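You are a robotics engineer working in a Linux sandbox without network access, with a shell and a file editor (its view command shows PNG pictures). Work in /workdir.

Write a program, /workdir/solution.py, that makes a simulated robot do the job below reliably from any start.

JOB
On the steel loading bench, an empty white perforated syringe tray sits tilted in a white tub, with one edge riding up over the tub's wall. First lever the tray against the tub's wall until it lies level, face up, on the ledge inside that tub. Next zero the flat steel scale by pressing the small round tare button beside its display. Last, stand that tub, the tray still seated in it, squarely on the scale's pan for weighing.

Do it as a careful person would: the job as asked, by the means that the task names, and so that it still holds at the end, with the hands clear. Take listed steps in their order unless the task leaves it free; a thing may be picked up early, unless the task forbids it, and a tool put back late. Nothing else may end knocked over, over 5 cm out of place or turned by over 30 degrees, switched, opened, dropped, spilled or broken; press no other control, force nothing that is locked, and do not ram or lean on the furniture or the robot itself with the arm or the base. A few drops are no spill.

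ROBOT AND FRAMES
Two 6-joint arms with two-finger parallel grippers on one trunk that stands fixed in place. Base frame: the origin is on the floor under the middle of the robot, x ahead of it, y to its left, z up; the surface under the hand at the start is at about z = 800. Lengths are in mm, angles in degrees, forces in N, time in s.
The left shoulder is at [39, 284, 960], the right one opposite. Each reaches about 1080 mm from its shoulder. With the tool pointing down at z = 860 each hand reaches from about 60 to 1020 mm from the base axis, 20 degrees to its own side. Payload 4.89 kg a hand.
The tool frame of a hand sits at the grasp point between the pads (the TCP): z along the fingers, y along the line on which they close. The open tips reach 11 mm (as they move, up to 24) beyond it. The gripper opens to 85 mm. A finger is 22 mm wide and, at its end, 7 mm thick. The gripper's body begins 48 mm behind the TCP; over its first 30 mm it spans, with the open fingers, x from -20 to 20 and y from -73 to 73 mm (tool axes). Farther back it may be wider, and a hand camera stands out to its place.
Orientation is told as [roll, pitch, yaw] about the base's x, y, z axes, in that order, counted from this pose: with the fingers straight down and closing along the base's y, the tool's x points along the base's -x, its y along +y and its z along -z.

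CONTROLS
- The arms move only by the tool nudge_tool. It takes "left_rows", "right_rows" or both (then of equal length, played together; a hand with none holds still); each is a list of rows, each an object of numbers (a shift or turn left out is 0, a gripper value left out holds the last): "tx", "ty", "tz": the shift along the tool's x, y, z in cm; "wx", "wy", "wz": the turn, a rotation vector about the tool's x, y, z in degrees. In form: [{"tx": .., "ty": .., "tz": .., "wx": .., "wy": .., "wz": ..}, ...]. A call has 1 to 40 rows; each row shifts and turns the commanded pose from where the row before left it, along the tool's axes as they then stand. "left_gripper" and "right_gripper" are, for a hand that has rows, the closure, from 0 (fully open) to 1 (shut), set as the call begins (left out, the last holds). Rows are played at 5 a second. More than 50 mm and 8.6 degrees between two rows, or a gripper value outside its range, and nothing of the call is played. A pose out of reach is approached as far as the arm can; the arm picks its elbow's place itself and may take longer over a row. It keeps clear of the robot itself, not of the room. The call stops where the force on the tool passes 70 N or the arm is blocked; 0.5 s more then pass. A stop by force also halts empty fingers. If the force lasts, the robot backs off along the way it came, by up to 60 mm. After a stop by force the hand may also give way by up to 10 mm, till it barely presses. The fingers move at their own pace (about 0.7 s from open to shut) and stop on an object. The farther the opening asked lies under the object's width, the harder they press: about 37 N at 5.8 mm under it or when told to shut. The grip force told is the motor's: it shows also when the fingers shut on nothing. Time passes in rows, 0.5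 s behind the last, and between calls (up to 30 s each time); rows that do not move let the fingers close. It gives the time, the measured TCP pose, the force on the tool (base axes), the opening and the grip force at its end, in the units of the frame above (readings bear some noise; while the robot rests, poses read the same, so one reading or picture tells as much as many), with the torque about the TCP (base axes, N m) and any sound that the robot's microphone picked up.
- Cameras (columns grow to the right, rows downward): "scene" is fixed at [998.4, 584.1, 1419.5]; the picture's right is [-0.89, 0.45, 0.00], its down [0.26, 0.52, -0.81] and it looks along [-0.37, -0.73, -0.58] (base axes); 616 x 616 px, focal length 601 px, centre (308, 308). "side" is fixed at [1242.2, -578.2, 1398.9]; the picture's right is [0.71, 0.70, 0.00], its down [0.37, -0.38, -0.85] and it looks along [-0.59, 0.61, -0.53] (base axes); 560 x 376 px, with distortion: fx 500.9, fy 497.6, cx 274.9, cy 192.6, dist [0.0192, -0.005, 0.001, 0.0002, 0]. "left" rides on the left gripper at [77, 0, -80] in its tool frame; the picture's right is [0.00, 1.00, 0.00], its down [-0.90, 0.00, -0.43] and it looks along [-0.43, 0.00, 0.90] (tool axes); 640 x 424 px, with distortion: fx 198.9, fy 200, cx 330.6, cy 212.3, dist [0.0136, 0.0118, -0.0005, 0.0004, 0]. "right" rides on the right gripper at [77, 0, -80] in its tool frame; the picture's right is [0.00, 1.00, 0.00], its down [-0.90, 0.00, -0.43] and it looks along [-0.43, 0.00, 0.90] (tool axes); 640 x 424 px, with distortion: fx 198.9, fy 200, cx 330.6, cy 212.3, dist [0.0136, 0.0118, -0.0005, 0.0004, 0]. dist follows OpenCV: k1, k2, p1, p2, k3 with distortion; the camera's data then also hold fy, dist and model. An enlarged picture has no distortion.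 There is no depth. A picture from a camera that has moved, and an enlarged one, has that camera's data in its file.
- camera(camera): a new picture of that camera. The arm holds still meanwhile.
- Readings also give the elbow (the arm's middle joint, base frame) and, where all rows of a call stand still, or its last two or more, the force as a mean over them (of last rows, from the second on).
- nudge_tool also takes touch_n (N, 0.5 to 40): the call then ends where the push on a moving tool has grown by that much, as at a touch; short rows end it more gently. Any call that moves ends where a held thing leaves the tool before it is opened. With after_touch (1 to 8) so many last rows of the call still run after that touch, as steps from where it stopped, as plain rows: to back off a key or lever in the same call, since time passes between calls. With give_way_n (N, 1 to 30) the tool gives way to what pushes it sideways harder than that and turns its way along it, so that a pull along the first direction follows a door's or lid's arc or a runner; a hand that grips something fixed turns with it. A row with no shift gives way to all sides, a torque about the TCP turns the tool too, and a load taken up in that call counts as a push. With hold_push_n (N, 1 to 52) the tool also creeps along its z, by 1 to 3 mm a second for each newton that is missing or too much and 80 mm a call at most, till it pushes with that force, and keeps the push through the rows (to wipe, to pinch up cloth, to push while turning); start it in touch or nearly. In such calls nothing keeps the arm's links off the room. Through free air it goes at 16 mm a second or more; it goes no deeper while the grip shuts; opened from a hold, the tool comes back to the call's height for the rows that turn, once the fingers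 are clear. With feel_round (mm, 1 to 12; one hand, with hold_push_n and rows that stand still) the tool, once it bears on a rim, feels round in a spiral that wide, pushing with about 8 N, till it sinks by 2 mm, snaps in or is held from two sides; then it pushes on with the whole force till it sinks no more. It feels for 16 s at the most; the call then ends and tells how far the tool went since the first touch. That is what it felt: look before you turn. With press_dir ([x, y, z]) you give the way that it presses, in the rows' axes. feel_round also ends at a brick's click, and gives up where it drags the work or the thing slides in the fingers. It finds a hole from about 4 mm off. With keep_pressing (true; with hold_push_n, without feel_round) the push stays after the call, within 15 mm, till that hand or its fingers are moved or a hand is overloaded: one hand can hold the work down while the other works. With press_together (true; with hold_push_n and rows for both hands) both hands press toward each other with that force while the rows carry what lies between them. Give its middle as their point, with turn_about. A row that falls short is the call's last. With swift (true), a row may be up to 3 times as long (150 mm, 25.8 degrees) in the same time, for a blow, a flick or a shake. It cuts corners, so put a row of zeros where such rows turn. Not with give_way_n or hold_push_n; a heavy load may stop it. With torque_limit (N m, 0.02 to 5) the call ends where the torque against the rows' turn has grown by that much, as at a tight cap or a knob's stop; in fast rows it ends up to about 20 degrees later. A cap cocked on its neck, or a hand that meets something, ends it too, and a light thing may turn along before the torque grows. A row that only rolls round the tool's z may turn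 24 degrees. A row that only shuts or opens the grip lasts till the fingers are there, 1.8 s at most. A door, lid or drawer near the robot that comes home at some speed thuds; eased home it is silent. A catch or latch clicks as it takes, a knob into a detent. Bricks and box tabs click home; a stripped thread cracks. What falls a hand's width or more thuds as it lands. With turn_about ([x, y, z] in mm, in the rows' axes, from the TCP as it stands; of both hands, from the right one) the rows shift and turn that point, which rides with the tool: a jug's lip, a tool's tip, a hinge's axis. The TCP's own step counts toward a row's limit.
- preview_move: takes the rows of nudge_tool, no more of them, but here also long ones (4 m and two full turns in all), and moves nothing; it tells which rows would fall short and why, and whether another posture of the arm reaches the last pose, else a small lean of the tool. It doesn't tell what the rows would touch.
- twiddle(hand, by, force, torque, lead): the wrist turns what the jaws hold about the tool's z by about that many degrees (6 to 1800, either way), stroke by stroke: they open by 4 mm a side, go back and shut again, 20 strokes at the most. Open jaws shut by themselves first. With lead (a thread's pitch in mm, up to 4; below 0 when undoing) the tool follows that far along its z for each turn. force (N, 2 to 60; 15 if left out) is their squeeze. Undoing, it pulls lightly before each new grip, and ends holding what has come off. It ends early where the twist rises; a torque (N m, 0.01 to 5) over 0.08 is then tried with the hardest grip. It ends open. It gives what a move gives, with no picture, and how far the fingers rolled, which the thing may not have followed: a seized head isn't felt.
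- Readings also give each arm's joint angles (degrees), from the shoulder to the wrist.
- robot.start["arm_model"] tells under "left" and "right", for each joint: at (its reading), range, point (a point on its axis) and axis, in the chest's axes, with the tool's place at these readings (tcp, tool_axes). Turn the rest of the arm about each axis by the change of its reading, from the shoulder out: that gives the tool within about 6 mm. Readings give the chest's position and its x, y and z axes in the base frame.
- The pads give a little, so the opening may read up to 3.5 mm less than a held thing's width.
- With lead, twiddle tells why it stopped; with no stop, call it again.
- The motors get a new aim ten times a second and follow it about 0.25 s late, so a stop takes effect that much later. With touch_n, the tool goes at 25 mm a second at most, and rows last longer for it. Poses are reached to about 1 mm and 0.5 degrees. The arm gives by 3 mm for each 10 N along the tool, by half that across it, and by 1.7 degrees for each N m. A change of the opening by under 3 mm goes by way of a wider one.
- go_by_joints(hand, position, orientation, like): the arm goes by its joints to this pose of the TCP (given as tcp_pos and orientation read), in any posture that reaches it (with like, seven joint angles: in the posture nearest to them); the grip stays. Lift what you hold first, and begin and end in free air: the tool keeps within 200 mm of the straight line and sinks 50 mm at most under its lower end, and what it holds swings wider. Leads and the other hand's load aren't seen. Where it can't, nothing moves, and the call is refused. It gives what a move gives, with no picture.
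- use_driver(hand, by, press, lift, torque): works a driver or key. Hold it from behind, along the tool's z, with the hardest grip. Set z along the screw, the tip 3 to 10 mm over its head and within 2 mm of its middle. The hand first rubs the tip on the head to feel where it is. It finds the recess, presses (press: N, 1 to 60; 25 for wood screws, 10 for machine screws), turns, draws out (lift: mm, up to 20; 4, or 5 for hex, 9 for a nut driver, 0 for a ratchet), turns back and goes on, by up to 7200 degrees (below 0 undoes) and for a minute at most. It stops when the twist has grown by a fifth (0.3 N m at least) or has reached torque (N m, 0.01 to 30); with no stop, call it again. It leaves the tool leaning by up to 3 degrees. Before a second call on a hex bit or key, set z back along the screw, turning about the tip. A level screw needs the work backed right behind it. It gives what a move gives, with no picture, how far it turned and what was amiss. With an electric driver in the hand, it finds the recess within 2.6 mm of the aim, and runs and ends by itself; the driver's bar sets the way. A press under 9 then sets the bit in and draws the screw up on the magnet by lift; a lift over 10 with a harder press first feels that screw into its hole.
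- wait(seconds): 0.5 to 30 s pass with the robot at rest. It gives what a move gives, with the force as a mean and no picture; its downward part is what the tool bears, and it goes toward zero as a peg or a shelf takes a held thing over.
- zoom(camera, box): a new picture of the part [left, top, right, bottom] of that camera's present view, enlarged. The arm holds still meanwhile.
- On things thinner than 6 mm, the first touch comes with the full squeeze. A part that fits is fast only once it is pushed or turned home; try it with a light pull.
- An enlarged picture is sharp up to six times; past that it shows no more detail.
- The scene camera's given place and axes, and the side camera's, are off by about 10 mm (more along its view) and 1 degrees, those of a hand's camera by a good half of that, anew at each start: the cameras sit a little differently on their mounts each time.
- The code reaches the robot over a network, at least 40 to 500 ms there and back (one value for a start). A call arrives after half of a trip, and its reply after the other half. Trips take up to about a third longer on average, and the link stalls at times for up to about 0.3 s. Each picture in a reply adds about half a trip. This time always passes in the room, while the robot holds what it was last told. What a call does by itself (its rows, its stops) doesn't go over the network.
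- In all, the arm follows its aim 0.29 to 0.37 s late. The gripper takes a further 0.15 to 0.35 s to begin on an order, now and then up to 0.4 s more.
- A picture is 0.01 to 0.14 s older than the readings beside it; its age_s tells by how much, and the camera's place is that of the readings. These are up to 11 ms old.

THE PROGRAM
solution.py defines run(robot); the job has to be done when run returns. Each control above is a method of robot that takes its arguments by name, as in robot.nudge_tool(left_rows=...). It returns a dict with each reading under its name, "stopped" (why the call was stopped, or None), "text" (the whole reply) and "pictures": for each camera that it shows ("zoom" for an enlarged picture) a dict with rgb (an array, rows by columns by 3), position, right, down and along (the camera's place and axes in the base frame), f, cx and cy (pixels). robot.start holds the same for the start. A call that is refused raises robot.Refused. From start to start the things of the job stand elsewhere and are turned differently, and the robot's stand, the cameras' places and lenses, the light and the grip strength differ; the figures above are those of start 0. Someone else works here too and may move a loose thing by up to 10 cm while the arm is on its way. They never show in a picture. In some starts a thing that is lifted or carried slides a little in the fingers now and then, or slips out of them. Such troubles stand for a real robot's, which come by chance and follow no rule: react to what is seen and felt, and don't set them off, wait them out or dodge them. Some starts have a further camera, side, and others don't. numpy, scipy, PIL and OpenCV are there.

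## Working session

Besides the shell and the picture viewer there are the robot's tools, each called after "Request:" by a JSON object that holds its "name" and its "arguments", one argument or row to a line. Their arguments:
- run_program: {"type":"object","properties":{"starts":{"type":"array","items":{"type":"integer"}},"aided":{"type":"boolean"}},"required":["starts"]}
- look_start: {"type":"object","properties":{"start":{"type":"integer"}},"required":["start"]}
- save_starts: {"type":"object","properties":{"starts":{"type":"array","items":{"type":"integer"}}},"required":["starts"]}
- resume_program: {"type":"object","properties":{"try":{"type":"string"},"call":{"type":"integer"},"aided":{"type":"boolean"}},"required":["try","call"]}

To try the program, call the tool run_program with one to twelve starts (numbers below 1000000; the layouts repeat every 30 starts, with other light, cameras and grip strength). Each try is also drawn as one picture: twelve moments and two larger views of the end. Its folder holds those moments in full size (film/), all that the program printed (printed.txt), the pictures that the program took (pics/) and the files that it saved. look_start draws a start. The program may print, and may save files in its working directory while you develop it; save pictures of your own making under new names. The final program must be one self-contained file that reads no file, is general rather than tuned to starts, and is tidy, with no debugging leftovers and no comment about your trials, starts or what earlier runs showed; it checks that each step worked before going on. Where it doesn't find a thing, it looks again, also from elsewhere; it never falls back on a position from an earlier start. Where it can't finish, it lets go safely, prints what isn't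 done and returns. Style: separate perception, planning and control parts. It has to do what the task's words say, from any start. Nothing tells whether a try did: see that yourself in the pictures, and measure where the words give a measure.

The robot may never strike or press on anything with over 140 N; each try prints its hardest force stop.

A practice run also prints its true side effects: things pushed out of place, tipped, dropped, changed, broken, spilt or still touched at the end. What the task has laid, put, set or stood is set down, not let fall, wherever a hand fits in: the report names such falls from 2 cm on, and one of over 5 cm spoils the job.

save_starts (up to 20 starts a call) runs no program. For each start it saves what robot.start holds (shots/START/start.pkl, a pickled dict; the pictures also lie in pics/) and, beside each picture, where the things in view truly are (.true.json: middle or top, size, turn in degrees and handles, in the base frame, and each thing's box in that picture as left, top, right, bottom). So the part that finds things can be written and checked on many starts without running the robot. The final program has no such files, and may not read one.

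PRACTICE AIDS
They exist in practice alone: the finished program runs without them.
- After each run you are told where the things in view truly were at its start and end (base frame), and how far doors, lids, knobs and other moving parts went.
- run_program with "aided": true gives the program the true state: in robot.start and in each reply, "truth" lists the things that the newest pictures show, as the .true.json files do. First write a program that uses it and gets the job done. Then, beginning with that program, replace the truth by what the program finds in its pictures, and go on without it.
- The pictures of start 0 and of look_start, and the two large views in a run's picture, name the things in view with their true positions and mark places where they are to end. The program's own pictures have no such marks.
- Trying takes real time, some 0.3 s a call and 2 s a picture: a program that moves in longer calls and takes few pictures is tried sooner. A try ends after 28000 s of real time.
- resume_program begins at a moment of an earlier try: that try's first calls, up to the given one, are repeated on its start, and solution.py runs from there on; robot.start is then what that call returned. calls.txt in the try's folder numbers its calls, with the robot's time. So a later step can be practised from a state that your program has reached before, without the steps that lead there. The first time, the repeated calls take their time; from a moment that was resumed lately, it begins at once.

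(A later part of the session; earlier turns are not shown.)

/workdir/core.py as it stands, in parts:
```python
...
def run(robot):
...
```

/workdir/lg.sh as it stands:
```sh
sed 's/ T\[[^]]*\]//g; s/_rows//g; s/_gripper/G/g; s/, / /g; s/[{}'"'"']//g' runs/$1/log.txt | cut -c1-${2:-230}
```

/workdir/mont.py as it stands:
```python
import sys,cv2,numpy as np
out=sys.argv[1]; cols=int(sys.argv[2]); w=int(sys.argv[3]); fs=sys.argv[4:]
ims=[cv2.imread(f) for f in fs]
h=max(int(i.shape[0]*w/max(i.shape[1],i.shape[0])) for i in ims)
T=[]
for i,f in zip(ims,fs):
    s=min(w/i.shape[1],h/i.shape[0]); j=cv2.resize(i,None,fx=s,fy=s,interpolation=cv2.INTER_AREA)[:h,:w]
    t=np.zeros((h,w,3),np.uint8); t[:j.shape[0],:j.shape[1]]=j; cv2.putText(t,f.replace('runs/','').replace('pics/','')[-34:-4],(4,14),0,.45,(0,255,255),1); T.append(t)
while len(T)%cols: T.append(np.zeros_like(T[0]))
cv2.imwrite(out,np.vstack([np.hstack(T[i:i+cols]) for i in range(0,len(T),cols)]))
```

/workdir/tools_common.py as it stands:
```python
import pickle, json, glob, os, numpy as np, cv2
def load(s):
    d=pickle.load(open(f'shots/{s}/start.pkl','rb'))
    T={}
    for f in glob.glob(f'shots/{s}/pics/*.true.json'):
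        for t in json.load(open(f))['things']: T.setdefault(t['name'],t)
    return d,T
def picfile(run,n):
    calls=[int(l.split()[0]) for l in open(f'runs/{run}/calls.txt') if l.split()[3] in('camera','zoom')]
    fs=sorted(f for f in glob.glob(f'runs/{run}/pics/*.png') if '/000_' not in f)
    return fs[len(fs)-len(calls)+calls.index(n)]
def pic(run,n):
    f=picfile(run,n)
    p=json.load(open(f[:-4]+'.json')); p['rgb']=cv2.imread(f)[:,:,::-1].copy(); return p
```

Request:
{"name": "run_program", "arguments": {
  "starts": [1012,1023,1019,1022,1024,1027,700016,1028,1016,1025,700015,1000],
  "aided": true
}}

```text
start 1012: the program ran to its end; ended at 169 s after 87 calls; force stops 0; side effects: none; picture: runs/025_start1012/film.png
truly, at the start (base frame, mm): empty syringe tray middle [534.0, -306.0, 900.0], turned 105.0 degrees; seat of tub A438 top [510.0, -220.0, 866.0], turned 105.0 degrees; tare button middle [699.0, 92.0, 819.0], slid to -0.0 (shut 0.0, open 2.0); empty syringe tub middle [510.0, -220.0, 848.0], turned 105.0 degrees; kitchen scale pan top [843.0, 170.0, 818.0], turned -90.0 degrees; sponge middle [515.0, 200.0, 816.0]; magnifying glass middle [520.0, 395.0, 809.0], turned -85.0 degrees; bench scale middle [825.0, 170.0, 809.0], turned -90.0 degrees; felt marker middle [815.0, -84.0, 808.0], turned 8.0 degrees; batch card middle [635.0, 420.0, 800.0], turned -86.0 degrees
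truly, at the end (base frame, mm): empty syringe tray middle [844.0, 170.0, 893.0], turned 180.0 degrees; seat of tub A438 top [842.0, 171.0, 884.0], turned 180.0 degrees; tare button middle [699.0, 92.0, 819.0], slid to -0.0 (shut 0.0, open 2.0); empty syringe tub middle [842.0, 171.0, 866.0], turned 180.0 degrees; kitchen scale pan top [843.0, 170.0, 818.0], turned -90.0 degrees; tip cap middle [577.0, -633.0, 808.0], turned -87.0 degrees; tip cap middle [577.0, -661.0, 808.0], turned -92.0 degrees; tip cap middle [577.0, -698.0, 808.0], turned -88.0 degrees; magnifying glass middle [520.0, 395.0, 809.0], turned -85.0 degrees; sound sample syringe middle [611.0, -662.0, 809.0], turned -92.0 degrees; wiping cloth middle [628.0, 618.0, 801.0], its own corners [[525.0, 718.0, 803.0], [526.0, 521.0, 801.0], [724.0, 521.0, 801.0], [723.0, 719.0, 802.0]], 100% lying open; tip cap middle [578.0, -724.0, 808.0], turned -94.0 degrees; steel sample dish middle [610.0, -680.0, 811.0], turned -90.0 degrees; sound sample syringe middle [611.0, -697.0, 809.0], turned -88.0 degrees; cracked sample syringe middle [611.0, -727.0, 809.0], turned -94.0 degrees; batch card middle [635.0, 420.0, 800.0], turned -86.0 degrees
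truly, parts that move: tare button slides from 0 (shut) to 2 (open) mm: -0 at the start, -0 to 1.6 on the way, -0 at the end; spray bottle trigger turns from 0 (shut) to 20 (open) degrees: -0 at the start, -0 to -0 on the way, -0 at the end
The tray is seated, the scale is zeroed and the tub stands on its pan.

start 1023: the program ran to its end; ended at 165 s after 92 calls; force stops 0; side effects: none; picture: runs/025_start1023/film.png
truly, at the start (base frame, mm): empty syringe tray middle [608.0, -177.0, 900.0], turned -144.0 degrees; seat of tub A438 top [536.0, -229.0, 866.0], turned -144.0 degrees; tare button middle [829.0, 142.0, 819.0], slid to -0.0 (shut 0.0, open 2.0); empty syringe tub middle [536.0, -229.0, 848.0], turned -144.0 degrees; kitchen scale pan top [973.0, 220.0, 818.0], turned -90.0 degrees; sponge middle [645.0, 250.0, 816.0]
truly, at the end (base frame, mm): empty syringe tray middle [972.0, 221.0, 893.0], turned 180.0 degrees; seat of tub A438 top [973.0, 222.0, 884.0], turned -180.0 degrees; tare button middle [829.0, 142.0, 819.0], slid to -0.0 (shut 0.0, open 2.0); empty syringe tub middle [973.0, 222.0, 866.0], turned -180.0 degrees; kitchen scale pan top [973.0, 220.0, 818.0], turned -90.0 degrees; tip cap middle [677.0, -583.0, 808.0], turned -87.0 degrees; tip cap middle [677.0, -611.0, 808.0], turned -92.0 degrees; magnifying glass middle [650.0, 445.0, 809.0], turned -85.0 degrees; sound sample syringe middle [711.0, -582.0, 809.0], turned -87.0 degrees; sound sample syringe middle [711.0, -612.0, 809.0], turned -92.0 degrees; steel sample dish middle [710.0, -630.0, 811.0], turned -90.0 degrees
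truly, parts that move: tare button slides from 0 (shut) to 2 (open) mm: -0 at the start, -0 to 1.6 on the way, -0 at the end; spray bottle trigger turns from 0 (shut) to 20 (open) degrees: -0 at the start, -0 to -0 on the way, -0 at the end
The tray is seated, the scale is zeroed and the tub stands on its pan.

start 1019: the program ran to its end; ended at 202 s after 103 calls; force stops 0; side effects: none; picture: runs/025_start1019/film.png
truly, at the start (base frame, mm): empty syringe tray middle [483.0, -295.0, 900.0], turned 75.0 degrees; seat of tub A438 top [506.0, -209.0, 866.0], turned 75.0 degrees; tare button middle [744.0, 5.0, 819.0], slid to -0.0 (shut 0.0, open 2.0); empty syringe tub middle [506.0, -209.0, 848.0], turned 75.0 degrees; kitchen scale pan top [888.0, 83.0, 818.0], turned -90.0 degrees; sponge middle [560.0, 113.0, 816.0]; magnifying glass middle [565.0, 308.0, 809.0], turned -85.0 degrees; batch card middle [680.0, 333.0, 800.0], turned -86.0 degrees; marker cap middle [822.0, -187.0, 808.0], turned 8.0 degrees; reject pot lid middle [940.0, -170.0, 916.0], turned -90.0 degrees; sound sample syringe middle [611.0, -682.0, 809.0], turned -87.0 degrees; tip cap middle [577.0, -684.0, 808.0], turned -87.0 degrees; glass syringe middle [793.0, -715.0, 854.0], turned -90.0 degrees; sound sample syringe middle [611.0, -712.0, 809.0], turned -92.0 degrees; felt marker middle [815.0, -134.0, 808.0], turned 8.0 degrees; tip cap middle [577.0, -711.0, 808.0], turned -92.0 degrees
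truly, at the end (base frame, mm): empty syringe tray middle [885.0, 84.0, 893.0], turned 0.0 degrees; seat of tub A438 top [886.0, 85.0, 884.0], turned 0.0 degrees; tare button middle [744.0, 5.0, 819.0], slid to -0.0 (shut 0.0, open 2.0); empty syringe tub middle [886.0, 85.0, 866.0], turned 0.0 degrees; kitchen scale pan top [888.0, 83.0, 818.0], turned -90.0 degrees; tip cap middle [577.0, -684.0, 808.0], turned -87.0 degrees; wiping cloth middle [628.0, 568.0, 801.0], its own corners [[525.0, 668.0, 803.0], [526.0, 471.0, 801.0], [724.0, 471.0, 801.0], [723.0, 668.0, 802.0]], 100% lying open; tip cap middle [577.0, -711.0, 808.0], turned -92.0 degrees; sound sample syringe middle [611.0, -682.0, 809.0], turned -87.0 degrees; tip cap middle [577.0, -748.0, 808.0], turned -88.0 degrees; sound sample syringe middle [611.0, -712.0, 809.0], turned -92.0 degrees; steel sample dish middle [610.0, -730.0, 811.0], turned -90.0 degrees; tip cap middle [577.0, -775.0, 808.0], turned -94.0 degrees; sound sample syringe middle [611.0, -747.0, 809.0], turned -88.0 degrees; cracked sample syringe middle [611.0, -777.0, 809.0], turned -94.0 degrees; magnifying glass middle [565.0, 308.0, 809.0], turned -85.0 degrees
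truly, parts that move: tare button slides from 0 (shut) to 2 (open) mm: -0 at the start, -0 to 1.6 on the way, -0 at the end; spray bottle trigger turns from 0 (shut) to 20 (open) degrees: -0 at the start, -0 to -0 on the way, -0 at the end
The tray is seated, the scale is zeroed and the tub stands on its pan.

start 1022: the program ran to its end; ended at 180 s after 83 calls; force stops 0; side effects: none; picture: runs/025_start1022/film.png
truly, at the start (base frame, mm): empty syringe tray middle [462.0, -168.0, 900.0], turned -32.0 degrees; seat of tub A438 top [537.0, -215.0, 866.0], turned -32.0 degrees; tare button middle [718.0, 92.0, 819.0], slid to -0.0 (shut 0.0, open 2.0); empty syringe tub middle [537.0, -215.0, 848.0], turned -32.0 degrees; kitchen scale pan top [862.0, 170.0, 818.0], turned -90.0 degrees; sponge middle [534.0, 200.0, 816.0]; marker cap middle [822.0, -137.0, 808.0], turned 8.0 degrees; reject pot lid middle [940.0, -120.0, 916.0], turned -90.0 degrees; felt marker middle [815.0, -84.0, 808.0], turned 8.0 degrees; magnifying glass middle [539.0, 395.0, 809.0], turned -85.0 degrees; reject pot middle [940.0, -120.0, 859.0], turned -90.0 degrees; sound sample syringe middle [611.0, -632.0, 809.0], turned -87.0 degrees; bench scale middle [844.0, 170.0, 809.0], turned -90.0 degrees; tip cap middle [577.0, -634.0, 808.0], turned -87.0 degrees
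truly, at the end (base frame, mm): empty syringe tray middle [864.0, 168.0, 893.0], turned 0.0 degrees; seat of tub A438 top [866.0, 169.0, 884.0], turned 0.0 degrees; tare button middle [718.0, 92.0, 819.0], slid to -0.0 (shut 0.0, open 2.0); empty syringe tub middle [866.0, 169.0, 866.0], turned 0.0 degrees; kitchen scale pan top [862.0, 170.0, 818.0], turned -90.0 degrees; tip cap middle [577.0, -634.0, 808.0], turned -87.0 degrees; tip cap middle [577.0, -661.0, 808.0], turned -92.0 degrees; sound sample syringe middle [611.0, -632.0, 809.0], turned -87.0 degrees; tip cap middle [577.0, -698.0, 808.0], turned -88.0 degrees; sound sample syringe middle [611.0, -662.0, 809.0], turned -92.0 degrees; tip cap middle [577.0, -725.0, 808.0], turned -94.0 degrees; wiping cloth middle [628.0, 618.0, 801.0], its own corners [[525.0, 718.0, 803.0], [526.0, 521.0, 801.0], [724.0, 521.0, 801.0], [723.0, 718.0, 802.0]], 100% lying open; steel sample dish middle [610.0, -680.0, 811.0], turned -90.0 degrees; magnifying glass middle [539.0, 395.0, 809.0], turned -85.0 degrees; sound sample syringe middle [611.0, -697.0, 809.0], turned -88.0 degrees; cracked sample syringe middle [611.0, -727.0, 809.0], turned -94.0 degrees
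truly, parts that move: tare button slides from 0 (shut) to 2 (open) mm: -0 at the start, -0 to 1.6 on the way, -0 at the end; spray bottle trigger turns from 0 (shut) to 20 (open) degrees: -0 at the start, -0 to -0 on the way, -0 at the end
The tray is seated, the scale is zeroed and the tub stands on its pan.

start 1024: the program ran to its end; ended at 145 s after 83 calls; force stops 0; side effects: none; picture: runs/025_start1024/film.png
truly, at the start (base frame, mm): empty syringe tray middle [562.0, -132.0, 900.0], turned -30.0 degrees; seat of tub A438 top [639.0, -176.0, 866.0], turned -30.0 degrees; tare button middle [793.0, 92.0, 819.0], slid to -0.0 (shut 0.0, open 2.0); empty syringe tub middle [639.0, -176.0, 848.0], turned -30.0 degrees; kitchen scale pan top [937.0, 170.0, 818.0], turned -90.0 degrees; sponge middle [609.0, 200.0, 816.0]; magnifying glass middle [614.0, 395.0, 809.0], turned -85.0 degrees; batch card middle [729.0, 420.0, 800.0], turned -86.0 degrees; ink pad middle [884.0, 390.0, 808.0], turned -90.0 degrees
truly, at the end (base frame, mm): empty syringe tray middle [936.0, 173.0, 893.0], turned 0.0 degrees; seat of tub A438 top [938.0, 173.0, 884.0], turned 0.0 degrees; tare button middle [793.0, 92.0, 819.0], slid to -0.0 (shut 0.0, open 2.0); empty syringe tub middle [938.0, 173.0, 866.0], turned 0.0 degrees; kitchen scale pan top [937.0, 170.0, 818.0], turned -90.0 degrees; magnifying glass middle [614.0, 395.0, 809.0], turned -85.0 degrees; tip cap middle [677.0, -698.0, 808.0], turned -88.0 degrees; tip cap middle [677.0, -725.0, 808.0], turned -94.0 degrees; steel sample dish middle [710.0, -680.0, 811.0], turned -90.0 degrees
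truly, parts that move: tare button slides from 0 (shut) to 2 (open) mm: -0 at the start, -0 to 1.5 on the way, -0 at the end
The tray is seated, the scale is zeroed and the tub stands on its pan.

start 1027: the program ran to its end; ended at 149 s after 83 calls; force stops 0; side effects: none; picture: runs/025_start1027/film.png
truly, at the start (base frame, mm): empty syringe tray middle [497.0, -225.0, 900.0], turned -91.0 degrees; seat of tub A438 top [495.0, -314.0, 866.0], turned -91.0 degrees; tare button middle [755.0, 42.0, 819.0], slid to -0.0 (shut 0.0, open 2.0); empty syringe tub middle [495.0, -314.0, 848.0], turned -91.0 degrees; kitchen scale pan top [899.0, 120.0, 818.0], turned -90.0 degrees; sponge middle [571.0, 150.0, 816.0]; magnifying glass middle [576.0, 345.0, 809.0], turned -85.0 degrees; batch card middle [691.0, 370.0, 800.0], turned -86.0 degrees
truly, at the end (base frame, mm): empty syringe tray middle [899.0, 119.0, 893.0], turned 0.0 degrees; seat of tub A438 top [902.0, 120.0, 884.0], turned 0.0 degrees; tare button middle [755.0, 42.0, 819.0], slid to -0.0 (shut 0.0, open 2.0); empty syringe tub middle [902.0, 120.0, 866.0], turned 0.0 degrees; kitchen scale pan top [899.0, 120.0, 818.0], turned -90.0 degrees; tip cap middle [627.0, -683.0, 808.0], turned -87.0 degrees; tip cap middle [627.0, -711.0, 808.0], turned -92.0 degrees; wiping cloth middle [678.0, 568.0, 801.0], its own corners [[575.0, 668.0, 803.0], [576.0, 471.0, 801.0], [774.0, 471.0, 801.0], [773.0, 669.0, 802.0]], 100% lying open; sound sample syringe middle [661.0, -682.0, 809.0], turned -87.0 degrees; tip cap middle [627.0, -748.0, 808.0], turned -88.0 degrees; sound sample syringe middle [661.0, -712.0, 809.0], turned -92.0 degrees; magnifying glass middle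 [576.0, 345.0, 809.0], turned -85.0 degrees; steel sample dish middle [660.0, -730.0, 811.0], turned -90.0 degrees; tip cap middle [628.0, -774.0, 808.0], turned -94.0 degrees; sound sample syringe middle [661.0, -747.0, 809.0], turned -88.0 degrees
truly, parts that move: tare button slides from 0 (shut) to 2 (open) mm: -0 at the start, -0 to 1.5 on the way, -0 at the end; spray bottle trigger turns from 0 (shut) to 20 (open) degrees: -0 at the start, -0 to -0 on the way, -0 at the end
The tray is seated, the scale is zeroed and the tub stands on its pan.

start 700016: the program ran to its end; ended at 148 s after 83 calls; force stops 0; side effects: none; picture: runs/025_start700016/film.png
truly, at the start (base frame, mm): empty syringe tray middle [494.0, -155.0, 900.0], turned -29.0 degrees; seat of tub A438 top [572.0, -197.0, 866.0], turned -29.0 degrees; tare button middle [794.0, 59.0, 819.0], slid to -0.0 (shut 0.0, open 2.0); empty syringe tub middle [572.0, -197.0, 848.0], turned -29.0 degrees; kitchen scale pan top [938.0, 137.0, 818.0], turned -90.0 degrees; sponge middle [610.0, 167.0, 816.0]; magnifying glass middle [615.0, 362.0, 809.0], turned -85.0 degrees
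truly, at the end (base frame, mm): empty syringe tray middle [937.0, 139.0, 893.0], turned 0.0 degrees; seat of tub A438 top [937.0, 140.0, 884.0], turned 0.0 degrees; tare button middle [794.0, 59.0, 819.0], slid to -0.0 (shut 0.0, open 2.0); empty syringe tub middle [937.0, 140.0, 866.0], turned 0.0 degrees; kitchen scale pan top [938.0, 137.0, 818.0], turned -90.0 degrees; tip cap middle [627.0, -634.0, 808.0], turned -87.0 degrees; tip cap middle [627.0, -661.0, 808.0], turned -92.0 degrees; tip cap middle [627.0, -698.0, 808.0], turned -88.0 degrees; sound sample syringe middle [661.0, -632.0, 809.0], turned -87.0 degrees; tip cap middle [627.0, -725.0, 808.0], turned -94.0 degrees; sound sample syringe middle [661.0, -662.0, 809.0], turned -92.0 degrees; wiping cloth middle [678.0, 618.0, 801.0], its own corners [[575.0, 718.0, 803.0], [576.0, 521.0, 801.0], [774.0, 521.0, 801.0], [773.0, 718.0, 802.0]], 100% lying open; steel sample dish middle [660.0, -680.0, 811.0], turned -90.0 degrees; sound sample syringe middle [661.0, -697.0, 809.0], turned -88.0 degrees; cracked sample syringe middle [661.0, -727.0, 809.0], turned -94.0 degrees; magnifying glass middle [615.0, 362.0, 809.0], turned -85.0 degrees
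truly, parts that move: tare button slides from 0 (shut) to 2 (open) mm: -0 at the start, -0 to 1.6 on the way, -0 at the end; spray bottle trigger turns from 0 (shut) to 20 (open) degrees: -0 at the start, -0 to -0 on the way, -0 at the end
The tray is seated, the scale is zeroed and the tub stands on its pan.

start 1028: the program ran to its end; ended at 152 s after 83 calls; force stops 0; side effects: none; picture: runs/025_start1028/film.png
truly, at the start (base frame, mm): empty syringe tray middle [425.0, -396.0, 900.0], turned 88.0 degrees; seat of tub A438 top [428.0, -307.0, 866.0], turned 88.0 degrees; tare button middle [749.0, 42.0, 819.0], slid to -0.0 (shut 0.0, open 2.0); empty syringe tub middle [428.0, -307.0, 848.0], turned 88.0 degrees; kitchen scale pan top [893.0, 120.0, 818.0], turned -90.0 degrees; sponge middle [565.0, 150.0, 816.0]; tip cap middle [627.0, -684.0, 808.0], turned -87.0 degrees; sound sample syringe middle [661.0, -682.0, 809.0], turned -87.0 degrees; tip cap middle [627.0, -711.0, 808.0], turned -92.0 degrees; sound sample syringe middle [661.0, -712.0, 809.0], turned -92.0 degrees; steel sample dish middle [660.0, -730.0, 811.0], turned -90.0 degrees; tip cap middle [627.0, -748.0, 808.0], turned -88.0 degrees; sound sample syringe middle [661.0, -747.0, 809.0], turned -88.0 degrees; tip cap middle [627.0, -775.0, 808.0], turned -94.0 degrees; magnifying glass middle [570.0, 345.0, 809.0], turned -85.0 degrees; cracked sample syringe middle [661.0, -777.0, 809.0], turned -94.0 degrees
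truly, at the end (base frame, mm): empty syringe tray middle [895.0, 120.0, 893.0], turned -180.0 degrees; seat of tub A438 top [892.0, 120.0, 884.0], turned -180.0 degrees; tare button middle [749.0, 42.0, 819.0], slid to -0.0 (shut 0.0, open 2.0); empty syringe tub middle [892.0, 120.0, 866.0], turned -180.0 degrees; kitchen scale pan top [893.0, 120.0, 818.0], turned -90.0 degrees; tip cap middle [627.0, -684.0, 808.0], turned -87.0 degrees; tip cap middle [627.0, -711.0, 808.0], turned -92.0 degrees; wiping cloth middle [678.0, 568.0, 801.0], its own corners [[575.0, 668.0, 803.0], [576.0, 471.0, 801.0], [774.0, 471.0, 801.0], [773.0, 668.0, 802.0]], 100% lying open; sound sample syringe middle [661.0, -682.0, 809.0], turned -87.0 degrees; magnifying glass middle [570.0, 345.0, 809.0], turned -85.0 degrees; tip cap middle [627.0, -748.0, 808.0], turned -88.0 degrees; sound sample syringe middle [661.0, -712.0, 809.0], turned -92.0 degrees; steel sample dish middle [660.0, -730.0, 811.0], turned -90.0 degrees; tip cap middle [627.0, -775.0, 808.0], turned -94.0 degrees; sound sample syringe middle [661.0, -747.0, 809.0], turned -88.0 degrees
truly, parts that move: tare button slides from 0 (shut) to 2 (open) mm: -0 at the start, -0 to 1.5 on the way, -0 at the end
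The tray is seated, the scale is zeroed and the tub stands on its pan.

start 1016: the program ran to its end; ended at 149 s after 86 calls; force stops 0; side effects: none; picture: runs/025_start1016/film.png
truly, at the start (base frame, mm): empty syringe tray middle [494.0, -155.0, 900.0], turned -29.0 degrees; seat of tub A438 top [572.0, -197.0, 866.0], turned -28.0 degrees; tare button middle [794.0, 59.0, 819.0], slid to -0.0 (shut 0.0, open 2.0); empty syringe tub middle [572.0, -197.0, 848.0], turned -28.0 degrees; kitchen scale pan top [938.0, 137.0, 818.0], turned -90.0 degrees; sponge middle [610.0, 167.0, 816.0]; magnifying glass middle [615.0, 362.0, 809.0], turned -85.0 degrees; batch card middle [730.0, 387.0, 800.0], turned -86.0 degrees
truly, at the end (base frame, mm): empty syringe tray middle [939.0, 135.0, 893.0], turned 0.0 degrees; seat of tub A438 top [941.0, 138.0, 884.0], turned 0.0 degrees; tare button middle [794.0, 59.0, 819.0], slid to -0.0 (shut 0.0, open 2.0); empty syringe tub middle [941.0, 138.0, 866.0], turned 0.0 degrees; kitchen scale pan top [938.0, 137.0, 818.0], turned -90.0 degrees; tip cap middle [627.0, -698.0, 808.0], turned -88.0 degrees; tip cap middle [628.0, -724.0, 808.0], turned -94.0 degrees; steel sample dish middle [660.0, -680.0, 811.0], turned -90.0 degrees; wiping cloth middle [678.0, 618.0, 801.0], its own corners [[575.0, 718.0, 803.0], [576.0, 521.0, 801.0], [774.0, 521.0, 801.0], [773.0, 719.0, 802.0]], 100% lying open; sound sample syringe middle [661.0, -697.0, 809.0], turned -88.0 degrees; magnifying glass middle [615.0, 362.0, 809.0], turned -85.0 degrees; cracked sample syringe middle [661.0, -727.0, 809.0], turned -94.0 degrees
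truly, parts that move: tare button slides from 0 (shut) to 2 (open) mm: -0 at the start, -0 to 1.7 on the way, -0 at the end; spray bottle trigger turns from 0 (shut) to 20 (open) degrees: -0 at the start, -0 to -0 on the way, -0 at the end
The tray is seated, the scale is zeroed and the tub stands on its pan.

start 1025: the program ran to its end; ended at 145 s after 83 calls; force stops 0; side effects: none; picture: runs/025_start1025/film.png
truly, at the start (base frame, mm): empty syringe tray middle [491.0, -235.0, 900.0], turned 54.0 degrees; seat of tub A438 top [544.0, -163.0, 866.0], turned 54.0 degrees; tare button middle [794.0, -8.0, 819.0], slid to -0.0 (shut 0.0, open 2.0); empty syringe tub middle [544.0, -163.0, 848.0], turned 54.0 degrees; kitchen scale pan top [938.0, 70.0, 818.0], turned -90.0 degrees; sponge middle [610.0, 100.0, 816.0]; magnifying glass middle [615.0, 295.0, 809.0], turned -85.0 degrees; batch card middle [730.0, 320.0, 800.0], turned -86.0 degrees
truly, at the end (base frame, mm): empty syringe tray middle [938.0, 73.0, 893.0], turned 0.0 degrees; seat of tub A438 top [941.0, 71.0, 884.0], turned 0.0 degrees; tare button middle [794.0, -8.0, 819.0], slid to -0.0 (shut 0.0, open 2.0); empty syringe tub middle [941.0, 71.0, 866.0], turned 0.0 degrees; kitchen scale pan top [938.0, 70.0, 818.0], turned -90.0 degrees; tip cap middle [627.0, -684.0, 808.0], turned -87.0 degrees; tip cap middle [627.0, -711.0, 808.0], turned -92.0 degrees; wiping cloth middle [678.0, 568.0, 801.0], its own corners [[575.0, 668.0, 803.0], [576.0, 471.0, 801.0], [774.0, 471.0, 801.0], [773.0, 668.0, 802.0]], 100% lying open; sound sample syringe middle [661.0, -682.0, 809.0], turned -87.0 degrees; sound sample syringe middle [661.0, -712.0, 809.0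], turned -92.0 degrees; steel sample dish middle [660.0, -730.0, 811.0], turned -90.0 degrees; sound sample syringe middle [661.0, -747.0, 809.0], turned -88.0 degrees
truly, parts that move: tare button slides from 0 (shut) to 2 (open) mm: -0 at the start, -0 to 1.5 on the way, -0 at the end; spray bottle trigger turns from 0 (shut) to 20 (open) degrees: -0 at the start, -0 to -0 on the way, -0 at the end
The tray is seated, the scale is zeroed and the tub stands on its pan.

start 700015: the program ran to its end; ended at 163 s after 85 calls; force stops 0; side effects: none; picture: runs/025_start700015/film.png
truly, at the start (base frame, mm): empty syringe tray middle [710.0, -222.0, 900.0], turned 87.0 degrees; seat of tub A438 top [714.0, -133.0, 866.0], turned 87.0 degrees; tare button middle [805.0, 92.0, 819.0], slid to -0.0 (shut 0.0, open 2.0); empty syringe tub middle [714.0, -133.0, 848.0], turned 87.0 degrees; kitchen scale pan top [949.0, 170.0, 818.0], turned -90.0 degrees; sponge middle [621.0, 200.0, 816.0]; magnifying glass middle [626.0, 395.0, 809.0], turned -85.0 degrees
truly, at the end (base frame, mm): empty syringe tray middle [949.0, 171.0, 893.0], turned 0.0 degrees; seat of tub A438 top [951.0, 172.0, 884.0], turned 0.0 degrees; tare button middle [805.0, 92.0, 819.0], slid to -0.0 (shut 0.0, open 2.0); empty syringe tub middle [951.0, 172.0, 866.0], turned 0.0 degrees; kitchen scale pan top [949.0, 170.0, 818.0], turned -90.0 degrees; tip cap middle [677.0, -634.0, 808.0], turned -87.0 degrees; tip cap middle [677.0, -661.0, 808.0], turned -92.0 degrees; magnifying glass middle [626.0, 395.0, 809.0], turned -85.0 degrees; tip cap middle [677.0, -698.0, 808.0], turned -88.0 degrees; sound sample syringe middle [711.0, -632.0, 809.0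], turned -87.0 degrees; tip cap middle [677.0, -725.0, 808.0], turned -94.0 degrees
truly, parts that move: tare button slides from 0 (shut) to 2 (open) mm: -0 at the start, -0 to 1.6 on the way, -0 at the end; spray bottle trigger turns from 0 (shut) to 20 (open) degrees: -0 at the start, -0 to -0 on the way, -0 at the end
The tray is seated, the scale is zeroed and the tub stands on its pan.

start 1000: the program ran to its end; ended at 164 s after 83 calls; force stops 0; side effects: none; picture: runs/025_start1000/film.png
truly, at the start (base frame, mm): empty syringe tray middle [368.0, -134.0, 900.0], turned 1.0 degrees; seat of tub A438 top [457.0, -132.0, 866.0], turned 1.0 degrees; tare button middle [693.0, 142.0, 819.0], slid to -0.0 (shut 0.0, open 2.0); empty syringe tub middle [457.0, -132.0, 848.0], turned 1.0 degrees; kitchen scale pan top [837.0, 220.0, 818.0], turned -90.0 degrees; sponge middle [509.0, 250.0, 816.0]; magnifying glass middle [514.0, 445.0, 809.0], turned -85.0 degrees; spray bottle trigger middle [917.0, 455.0, 1025.0], turned to -0.0 degrees (shut 0.0, open 20.0); batch card middle [629.0, 470.0, 800.0], turned -86.0 degrees; bench scale middle [819.0, 220.0, 809.0], turned -90.0 degrees; ink pad middle [784.0, 440.0, 808.0], turned -90.0 degrees
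truly, at the end (base frame, mm): empty syringe tray middle [838.0, 220.0, 893.0], turned 0.0 degrees; seat of tub A438 top [840.0, 221.0, 884.0], turned 0.0 degrees; tare button middle [693.0, 142.0, 819.0], slid to -0.0 (shut 0.0, open 2.0); empty syringe tub middle [840.0, 221.0, 866.0], turned 0.0 degrees; kitchen scale pan top [837.0, 220.0, 818.0], turned -90.0 degrees; tip cap middle [577.0, -584.0, 808.0], turned -87.0 degrees; tip cap middle [577.0, -611.0, 808.0], turned -92.0 degrees; magnifying glass middle [514.0, 445.0, 809.0], turned -85.0 degrees; tip cap middle [577.0, -648.0, 808.0], turned -88.0 degrees; tip cap middle [577.0, -675.0, 808.0], turned -94.0 degrees; sound sample syringe middle [611.0, -582.0, 809.0], turned -87.0 degrees; sound sample syringe middle [611.0, -612.0, 809.0], turned -92.0 degrees; steel sample dish middle [610.0, -630.0, 811.0], turned -90.0 degrees; cracked sample syringe middle [611.0, -677.0, 809.0], turned -94.0 degrees; batch card middle [629.0, 470.0, 800.0], turned -86.0 degrees; wiping cloth middle [628.0, 668.0, 801.0], its own corners [[525.0, 768.0, 803.0], [526.0, 571.0, 801.0], [724.0, 571.0, 801.0], [723.0, 768.0, 802.0]], 100% lying open
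truly, parts that move: tare button slides from 0 (shut) to 2 (open) mm: -0 at the start, -0 to 1.6 on the way, -0 at the end; spray bottle trigger turns from 0 (shut) to 20 (open) degrees: -0 at the start, -0 to -0 on the way, -0 at the end
The tray is seated, the scale is zeroed and the tub stands on its pan.
```

```bash
cd /workdir && python3 summ2.py 023
```

```text
(no output)
```

```bash
cd /workdir && python3 summ2.py 025; sh lg.sh 025_start1019 170 | head -62 | grep -v nudge
```

```text
1000 lever click press slid carry | tilt 1 least holes [103, 104, 104] OK
1012 lever 29:NOSCALE 31:NOSCALE 33:NOSCALE click press carry | tilt 0 least holes [97, 97, 107] OK
1016 lever click press slid slid carry | tilt 2 least holes [94, 95, 95] OK
1019 lever click press carry slid carry | tilt 2 least holes [107, 107, 107] OK
1022 lever click press slid carry | tilt 1 least holes [102, 102, 103] OK
1023 lever click press slid slid slid carry | tilt 2 least holes [98, 103, 103] OK
1024 lever click press slid carry | tilt 1 least holes [97, 102, 103] OK
1025 lever click press slid carry | tilt 1 least holes [108, 108, 108] OK
1027 lever click press carry | tilt 0 least holes [106, 107, 107] OK
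1028 lever click press carry | tilt 1 least holes [105, 106, 106] OK
700015 lever click press slid carry | tilt 1 least holes [0, 0, 92] OK
700016 lever click press slid carry | tilt 1 least holes [99, 101, 102] OK
1 camera scene  
   TRUE tray [483.0 -295.0 900.0] 75.0 12
   TRUE  tub [506.0 -209.0 848.0] 75.0 0
   TRUE  pan [888.0 83.0 818.0] -90.0 None
  > search_tilted_tray  = [454.4 -267.8 901.9 y-105.8 t10.9]
4 zoom right [152 0 499 235] 
  > sight_tray right = S(right,159,[481.8 -291.6 915.4 y74.4 t11.8])
5 zoom scene [212 152 432 294] 
  > sight_tray scene = S(scene,160,[454.5 -267.4 902.2 y-105.8 t10.9])
6 zoom side [165 112 293 194] 
  > sight_tray side = S(side,160,[502.0 -298.1 902.1 y75.7 t11.0])
9 zoom left [159 0 498 250] 
  > sight_tray left = S(left,150,[484.4 -293.7 908.0 y74.5 t12.0])
11 zoom left [149 0 511 226] 
  > sight_tray left = S(left,143,[484.4 -293.9 908.5 y74.7 t11.6])
14 zoom right [231 0 565 255] 
  > sight_tray right = S(right,160,[484.2 -292.0 915.5 y74.4 t11.9])
16 zoom right [87 0 422 256] 
  > sight_tray right = S(right,159,[482.7 -292.8 915.6 y74.4 t11.9])
18 zoom right [152 0 502 237] 
  > sight_tray right = S(right,160,[482.0 -294.5 915.2 y74.4 t11.8])
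  > calibrate  = ([483.7 -292.7 908.2 y75.1 t11.8] left:[-0.6 -0.4 -1.0 y-0.4 t0.2] right:[-2.6 -4.6 5.8 y-0.4 t0.5] scene:[-7.6 4.3 -1.5 y0.3 t1.7] side:[2.6 2.7 10.8 y1
  > calibrate_on_tray  = [483.7 -292.7 908.2 y75.1 t11.8]
20 zoom scene [212 153 432 294] 
  > sight_tray scene = S(scene,160,[483.7 -292.6 908.2 y-104.9 t11.8])
  > tray_has_moved  = False
   TRUE tray [506.0 -211.0 875.0] 75.0 0
   TRUE  tub [506.0 -208.0 848.0] 75.0 0
  > lever_once  = None
25 zoom right [143 0 519 251] 
  > sight_tray right = S(right,160,[506.8 -210.7 884.1 y-105.0 t0.2])
  > seat_tray  = None
27 camera scene  
  > spot_scale  = [887.0 85.0 817.0 y0.0 t0.0]
29 zoom left [228 0 495 241] 
  > spot_scale  = [887.0 84.0 817.0 y0.0 t0.0]
  > glance_at_scale (left) = [888.0 84.4 817.0 y0.3 t0.0]
31 zoom left [179 0 567 311] 
  > spot_scale  = [887.2 83.7 817.0 y0.0 t0.0]
  > glance_at_scale (left scene side) = [888.0 83.3 817.0 y0.1 t0.0]
  > scale_has_moved  = False
  > press_once  = None
```

```bash
cd /workdir && sh lg.sh 025_start1019 250 | sed -n 68,135p | grep -v preview; python3 - <<'EOF'
from tools_common import *
import subprocess
subprocess.run(['python3','mont.py','tmp/m1012.png','2','600',picfile('025_start1012',27),picfile('025_start1012',29)])
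EOF
```

```text
38 zoom left [335 82 428 181] 
  > display_reads_zero  = True
  > tare_scale  = None
39 nudge 80.2 left: 16 | [419.7 560.7 1128.4] [0.0 -0.2 -0.1] F[-0.4 0.0 0.6] g85.2/0.1  
40 nudge 83.1 right: 10 rightG: 0.0 | [455.0 -235.6 1070.9] [-0.3 -23.9 25.1] F[0.1 -0.1 0.0] g85.1/0.1  
41 zoom right [145 0 524 250] 
  > sight_tray right = S(right,160,[506.4 -210.7 884.0 y-105.0 t0.1])
  > plan_carry  = ([506.3 -210.8 799.0 y75.0 t0.1] left:[0.0 115.3 98.5 y180.0 t180.0] right:[0.0 -115.3 100.4 y180.0 t166.0])
42 nudge 86.7 right: 10 | [420.9 -559.5 1129.4] [-0.1 -0.4 0.0] F[-1.0 0.0 0.8] g85.1/0.0  
43 nudge 91.5 left: 19 right: 19 leftG: 0.62 rightG: 0.62 | [396.8 -180.0 950.6] [0.1 0.3 74.9] F[-0.3 0.4 0.2] g32.2/0.0 | [614.4 -247.4 955.4] [-0.1 -13.9 75.0] F[0.4 -0.6 -0.4] g32.0/0.1  
44 zoom left [0 0 423 366] 
  > sight_tray left = S(left,139,[507.3 -210.5 883.8 y-105.0 t0.2])
  > tray_has_moved  = False
45 nudge 95.1 left: 11 right: 11 touch_n: 5.0 | [395.0 -180.7 911.5] [0.1 0.3 74.9] F[1.1 0.9 -0.8] g32.2/0.1 | [618.9 -240.4 915.6] [-0.1 -13.9 74.9] F[-0.1 -0.2 0.4] g32.0/0.2  
46 nudge 97.3 left: 5 right: 5 leftG: 0.8 rightG: 0.8 | [395.1 -180.7 911.5] [0.1 0.3 74.9] F[-0.5 0.6 0.2] g17.3/0.2 | [618.9 -240.4 915.6] [-0.1 -13.9 74.9] F[0.2 0.2 0.8] g16.7/0.1  
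47 nudge 99.8 left: 8 right: 8 touch_n: 5.0 | [395.1 -181.9 896.8] [0.1 0.3 74.9] F[-0.5 -0.3 0.8] g17.3/0.1 | [618.6 -240.2 900.1] [-0.1 -13.9 74.9] F[0.1 0.3 -0.2] g16.7/0.2  
   TRUE tray [507.0 -211.0 875.0] 75.0 0
48 nudge 102.3 left: 5 right: 5 leftG: 1.0 rightG: 1.0 | [395.7 -182.2 897.0] [-0.3 0.3 74.9] F[2.5 -0.1 -0.2] g11.8/31.1 | [618.1 -240.1 900.2] [0.2 -14.0 74.9] F[-2.5 0.6 0.7] g12.0/30.9  
   TRUE tray [508.0 -212.0 875.0] 75.0 0
   TRUE  tub [508.0 -209.0 848.0] 75.0 0
50 nudge 104.4 left: 5 right: 5 | [395.2 -181.9 944.1] [-0.3 -0.1 74.9] F[-0.2 0.6 -0.2] g0.1/23.6 | [618.1 -240.5 946.3] [-0.1 -13.9 74.9] F[-0.3 0.1 -0.1] g0.0/24.2  
   TRUE tray [506.0 -208.0 875.0] 75.0 0
   TRUE  tub [506.0 -207.0 848.0] 75.0 0
51 nudge 106.7 left: 5 right: 5 leftG: 0.8 rightG: 0.8 | [395.2 -181.9 944.2] [-0.3 -0.1 74.9] F[-0.2 0.0 -0.1] g16.7/0.1 | [618.0 -240.5 946.2] [-0.1 -13.9 74.9] F[0.5 0.3 -0.7] g17.1/0.0  
52 nudge 108.4 left: 4 right: 4 | [395.3 -182.0 958.5] [-0.3 -0.1 74.9] F[0.1 -0.3 -0.3] g16.7/0.1 | [618.9 -239.9 960.8] [-0.1 -13.9 74.9] F[0.2 -0.3 -0.8] g17.1/0.2  
53 nudge 110.7 left: 5 right: 5 leftG: 0.62 rightG: 0.62 | [395.3 -182.0 958.5] [-0.3 -0.1 74.9] F[-0.2 -0.1 -0.4] g31.8/0.0 | [618.8 -239.9 960.8] [-0.1 -13.9 74.9] F[-0.2 0.2 -0.1] g32.0/0.1  
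54 nudge 112.3 left: 4 right: 4 | [394.2 -182.1 997.2] [-0.2 -0.1 74.9] F[1.2 -0.6 0.7] g31.8/0.1 | [616.4 -250.0 999.6] [-0.1 -14.0 74.9] F[-0.5 -0.1 0.7] g32.0/0.1  
  > carry_once  = None
55 nudge 113.4 left: 1 right: 1 | [393.4 -182.5 1020.0] [-0.3 -0.1 74.9] F[0.0 0.0 0.1] g31.8/0.1 | [615.9 -250.9 1020.2] [-0.1 -13.9 74.9] F[0.9 0.3 0.5] g32.0/0.0  
56 nudge 118.0 left: 19 right: 19 | [421.0 559.8 1128.8] [0.1 -0.1 -0.1] F[-0.1 0.2 0.4] g31.8/0.1 | [418.5 -558.3 1130.7] [-0.2 -0.3 0.0] F[0.2 0.4 -0.2] g32.0/0.0  
57 nudge 122.1 left: 16 leftG: 0.0 | [713.7 24.7 1037.7] [0.0 -13.5 -31.0] F[-0.3 0.4 -0.5] g85.0/0.1  
58 zoom left [226 0 493 240] 
  > spot_scale  = [886.9 84.4 817.0 y0.0 t0.0]
  > glance_at_scale (left) = [887.7 84.0 817.0 y0.2 t0.0]
59 nudge 126.7 left: 16 | [421.0 556.9 1130.4] [-0.1 -0.1 0.0] F[0.4 -0.8 -0.8] g85.0/0.1  
60 nudge 129.6 right: 10 rightG: 0.0 | [452.6 -234.6 1091.2] [-0.3 -23.6 25.2] F[-0.5 0.5 0.9] g85.6/0.0  
61 zoom right [146 0 518 250] 
  > sight_tray right = S(right,160,[506.4 -208.1 884.0 y75.5 t0.2])
  > tub_stands_at  = False
  > plan_carry  = ([506.2 -208.2 799.0 y75.5 t0.2] left:[0.0 115.3 98.5 y180.0 t180.0] right:[0.0 -115.3 100.4 y180.0 t166.0])
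62 nudge 133.1 right: 10 | [419.4 -557.5 1131.4] [0.0 -0.5 0.0] F[-0.5 -0.5 -0.3] g85.6/0.2  
63 nudge 137.8 left: 19 right: 19 leftG: 0.62 rightG: 0.62 | [395.9 -178.9 951.3] [-0.1 0.1 75.4] F[0.3 -0.8 -0.2] g31.6/0.1 | [617.3 -245.6 953.4] [-0.2 -13.9 75.7] F[0.2 -0.7 -0.4] g31.8/0.1  
64 zoom left [0 0 422 365] 
  > sight_tray left = S(left,140,[507.2 -207.6 883.9 y-104.5 t0.2])
  > tray_has_moved  = False
65 nudge 141.3 left: 10 right: 10 touch_n: 5.0 | [395.6 -180.0 912.5] [-0.1 0.1 75.4] F[-0.7 0.4 0.9] g31.6/0.1 | [618.6 -235.9 914.7] [-0.2 -13.9 75.6] F[0.6 -1.1 0.2] g31.8/0.1  
66 nudge 143.5 left: 5 right: 5 leftG: 0.8 rightG: 0.8 | [395.6 -180.0 912.5] [-0.1 0.1 75.4] F[-0.4 0.1 -0.3] g16.5/0.0 | [618.6 -236.0 914.6] [-0.2 -13.9 75.6] F[-0.4 -0.1 0.3] g16.8/0.1  
67 nudge 146.1 left: 8 right: 8 touch_n: 5.0 | [395.0 -179.8 897.4] [-0.1 0.1 75.4] F[0.8 -0.4 0.8] g16.5/0.1 | [618.4 -236.0 900.0] [-0.2 -13.9 75.6] F[-0.2 0.0 0.0] g16.8/0.0  
   TRUE tray [507.0 -209.0 875.0] 75.0 0
68 nudge 148.3 left: 5 right: 5 leftG: 1.0 rightG: 1.0 | [395.4 -179.9 897.5] [-0.4 0.1 75.4] F[2.7 -1.1 -0.1] g11.7/30.6 | [617.9 -235.8 899.9] [0.1 -13.9 75.5] F[-3.3 1.4 0.5] g11.9/30.8  
   TRUE tray [508.0 -209.0 875.0] 75.0 0
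   TRUE  tub [507.0 -207.0 848.0] 75.0 0
70 nudge 150.4 left: 5 right: 5 | [394.6 -179.4 943.3] [-0.5 0.1 75.2] F[2.0 -1.1 -2.7] g11.7/30.4 | [617.3 -235.9 945.3] [0.4 -13.9 75.3] F[-2.9 1.2 0.6] g11.9/30.8  
   TRUE tray [507.0 -208.0 921.0] 75.0 0
   TRUE  tub [506.0 -207.0 894.0] 75.0 0
71 zoom left [0 0 475 424] 
  > sight_tray left = S(left,107,[508.0 -207.8 929.8 y75.3 t0.3])
  > allow_for_slide  = False
   TRUE tray [507.0 -209.0 921.0] 75.0 0
73 nudge 154.1 left: 10 right: 10 | [457.7 -39.0 943.9] [-0.5 0.0 50.3] F[0.5 -1.1 -2.6] g11.7/30.5 | [636.8 -183.3 945.4] [0.5 -13.9 50.2] F[-0.4 0.5 -0.5] g11.9/30.9  
   TRUE tray [548.0 -112.0 922.0] 51.0 0
   TRUE  tub [548.0 -110.0 895.0] 50.0 0
74 zoom left [0 0 472 424] 
  > sight_tray left = S(left,107,[549.1 -111.9 930.0 y-129.4 t0.3])
  > allow_for_slide  = False
```

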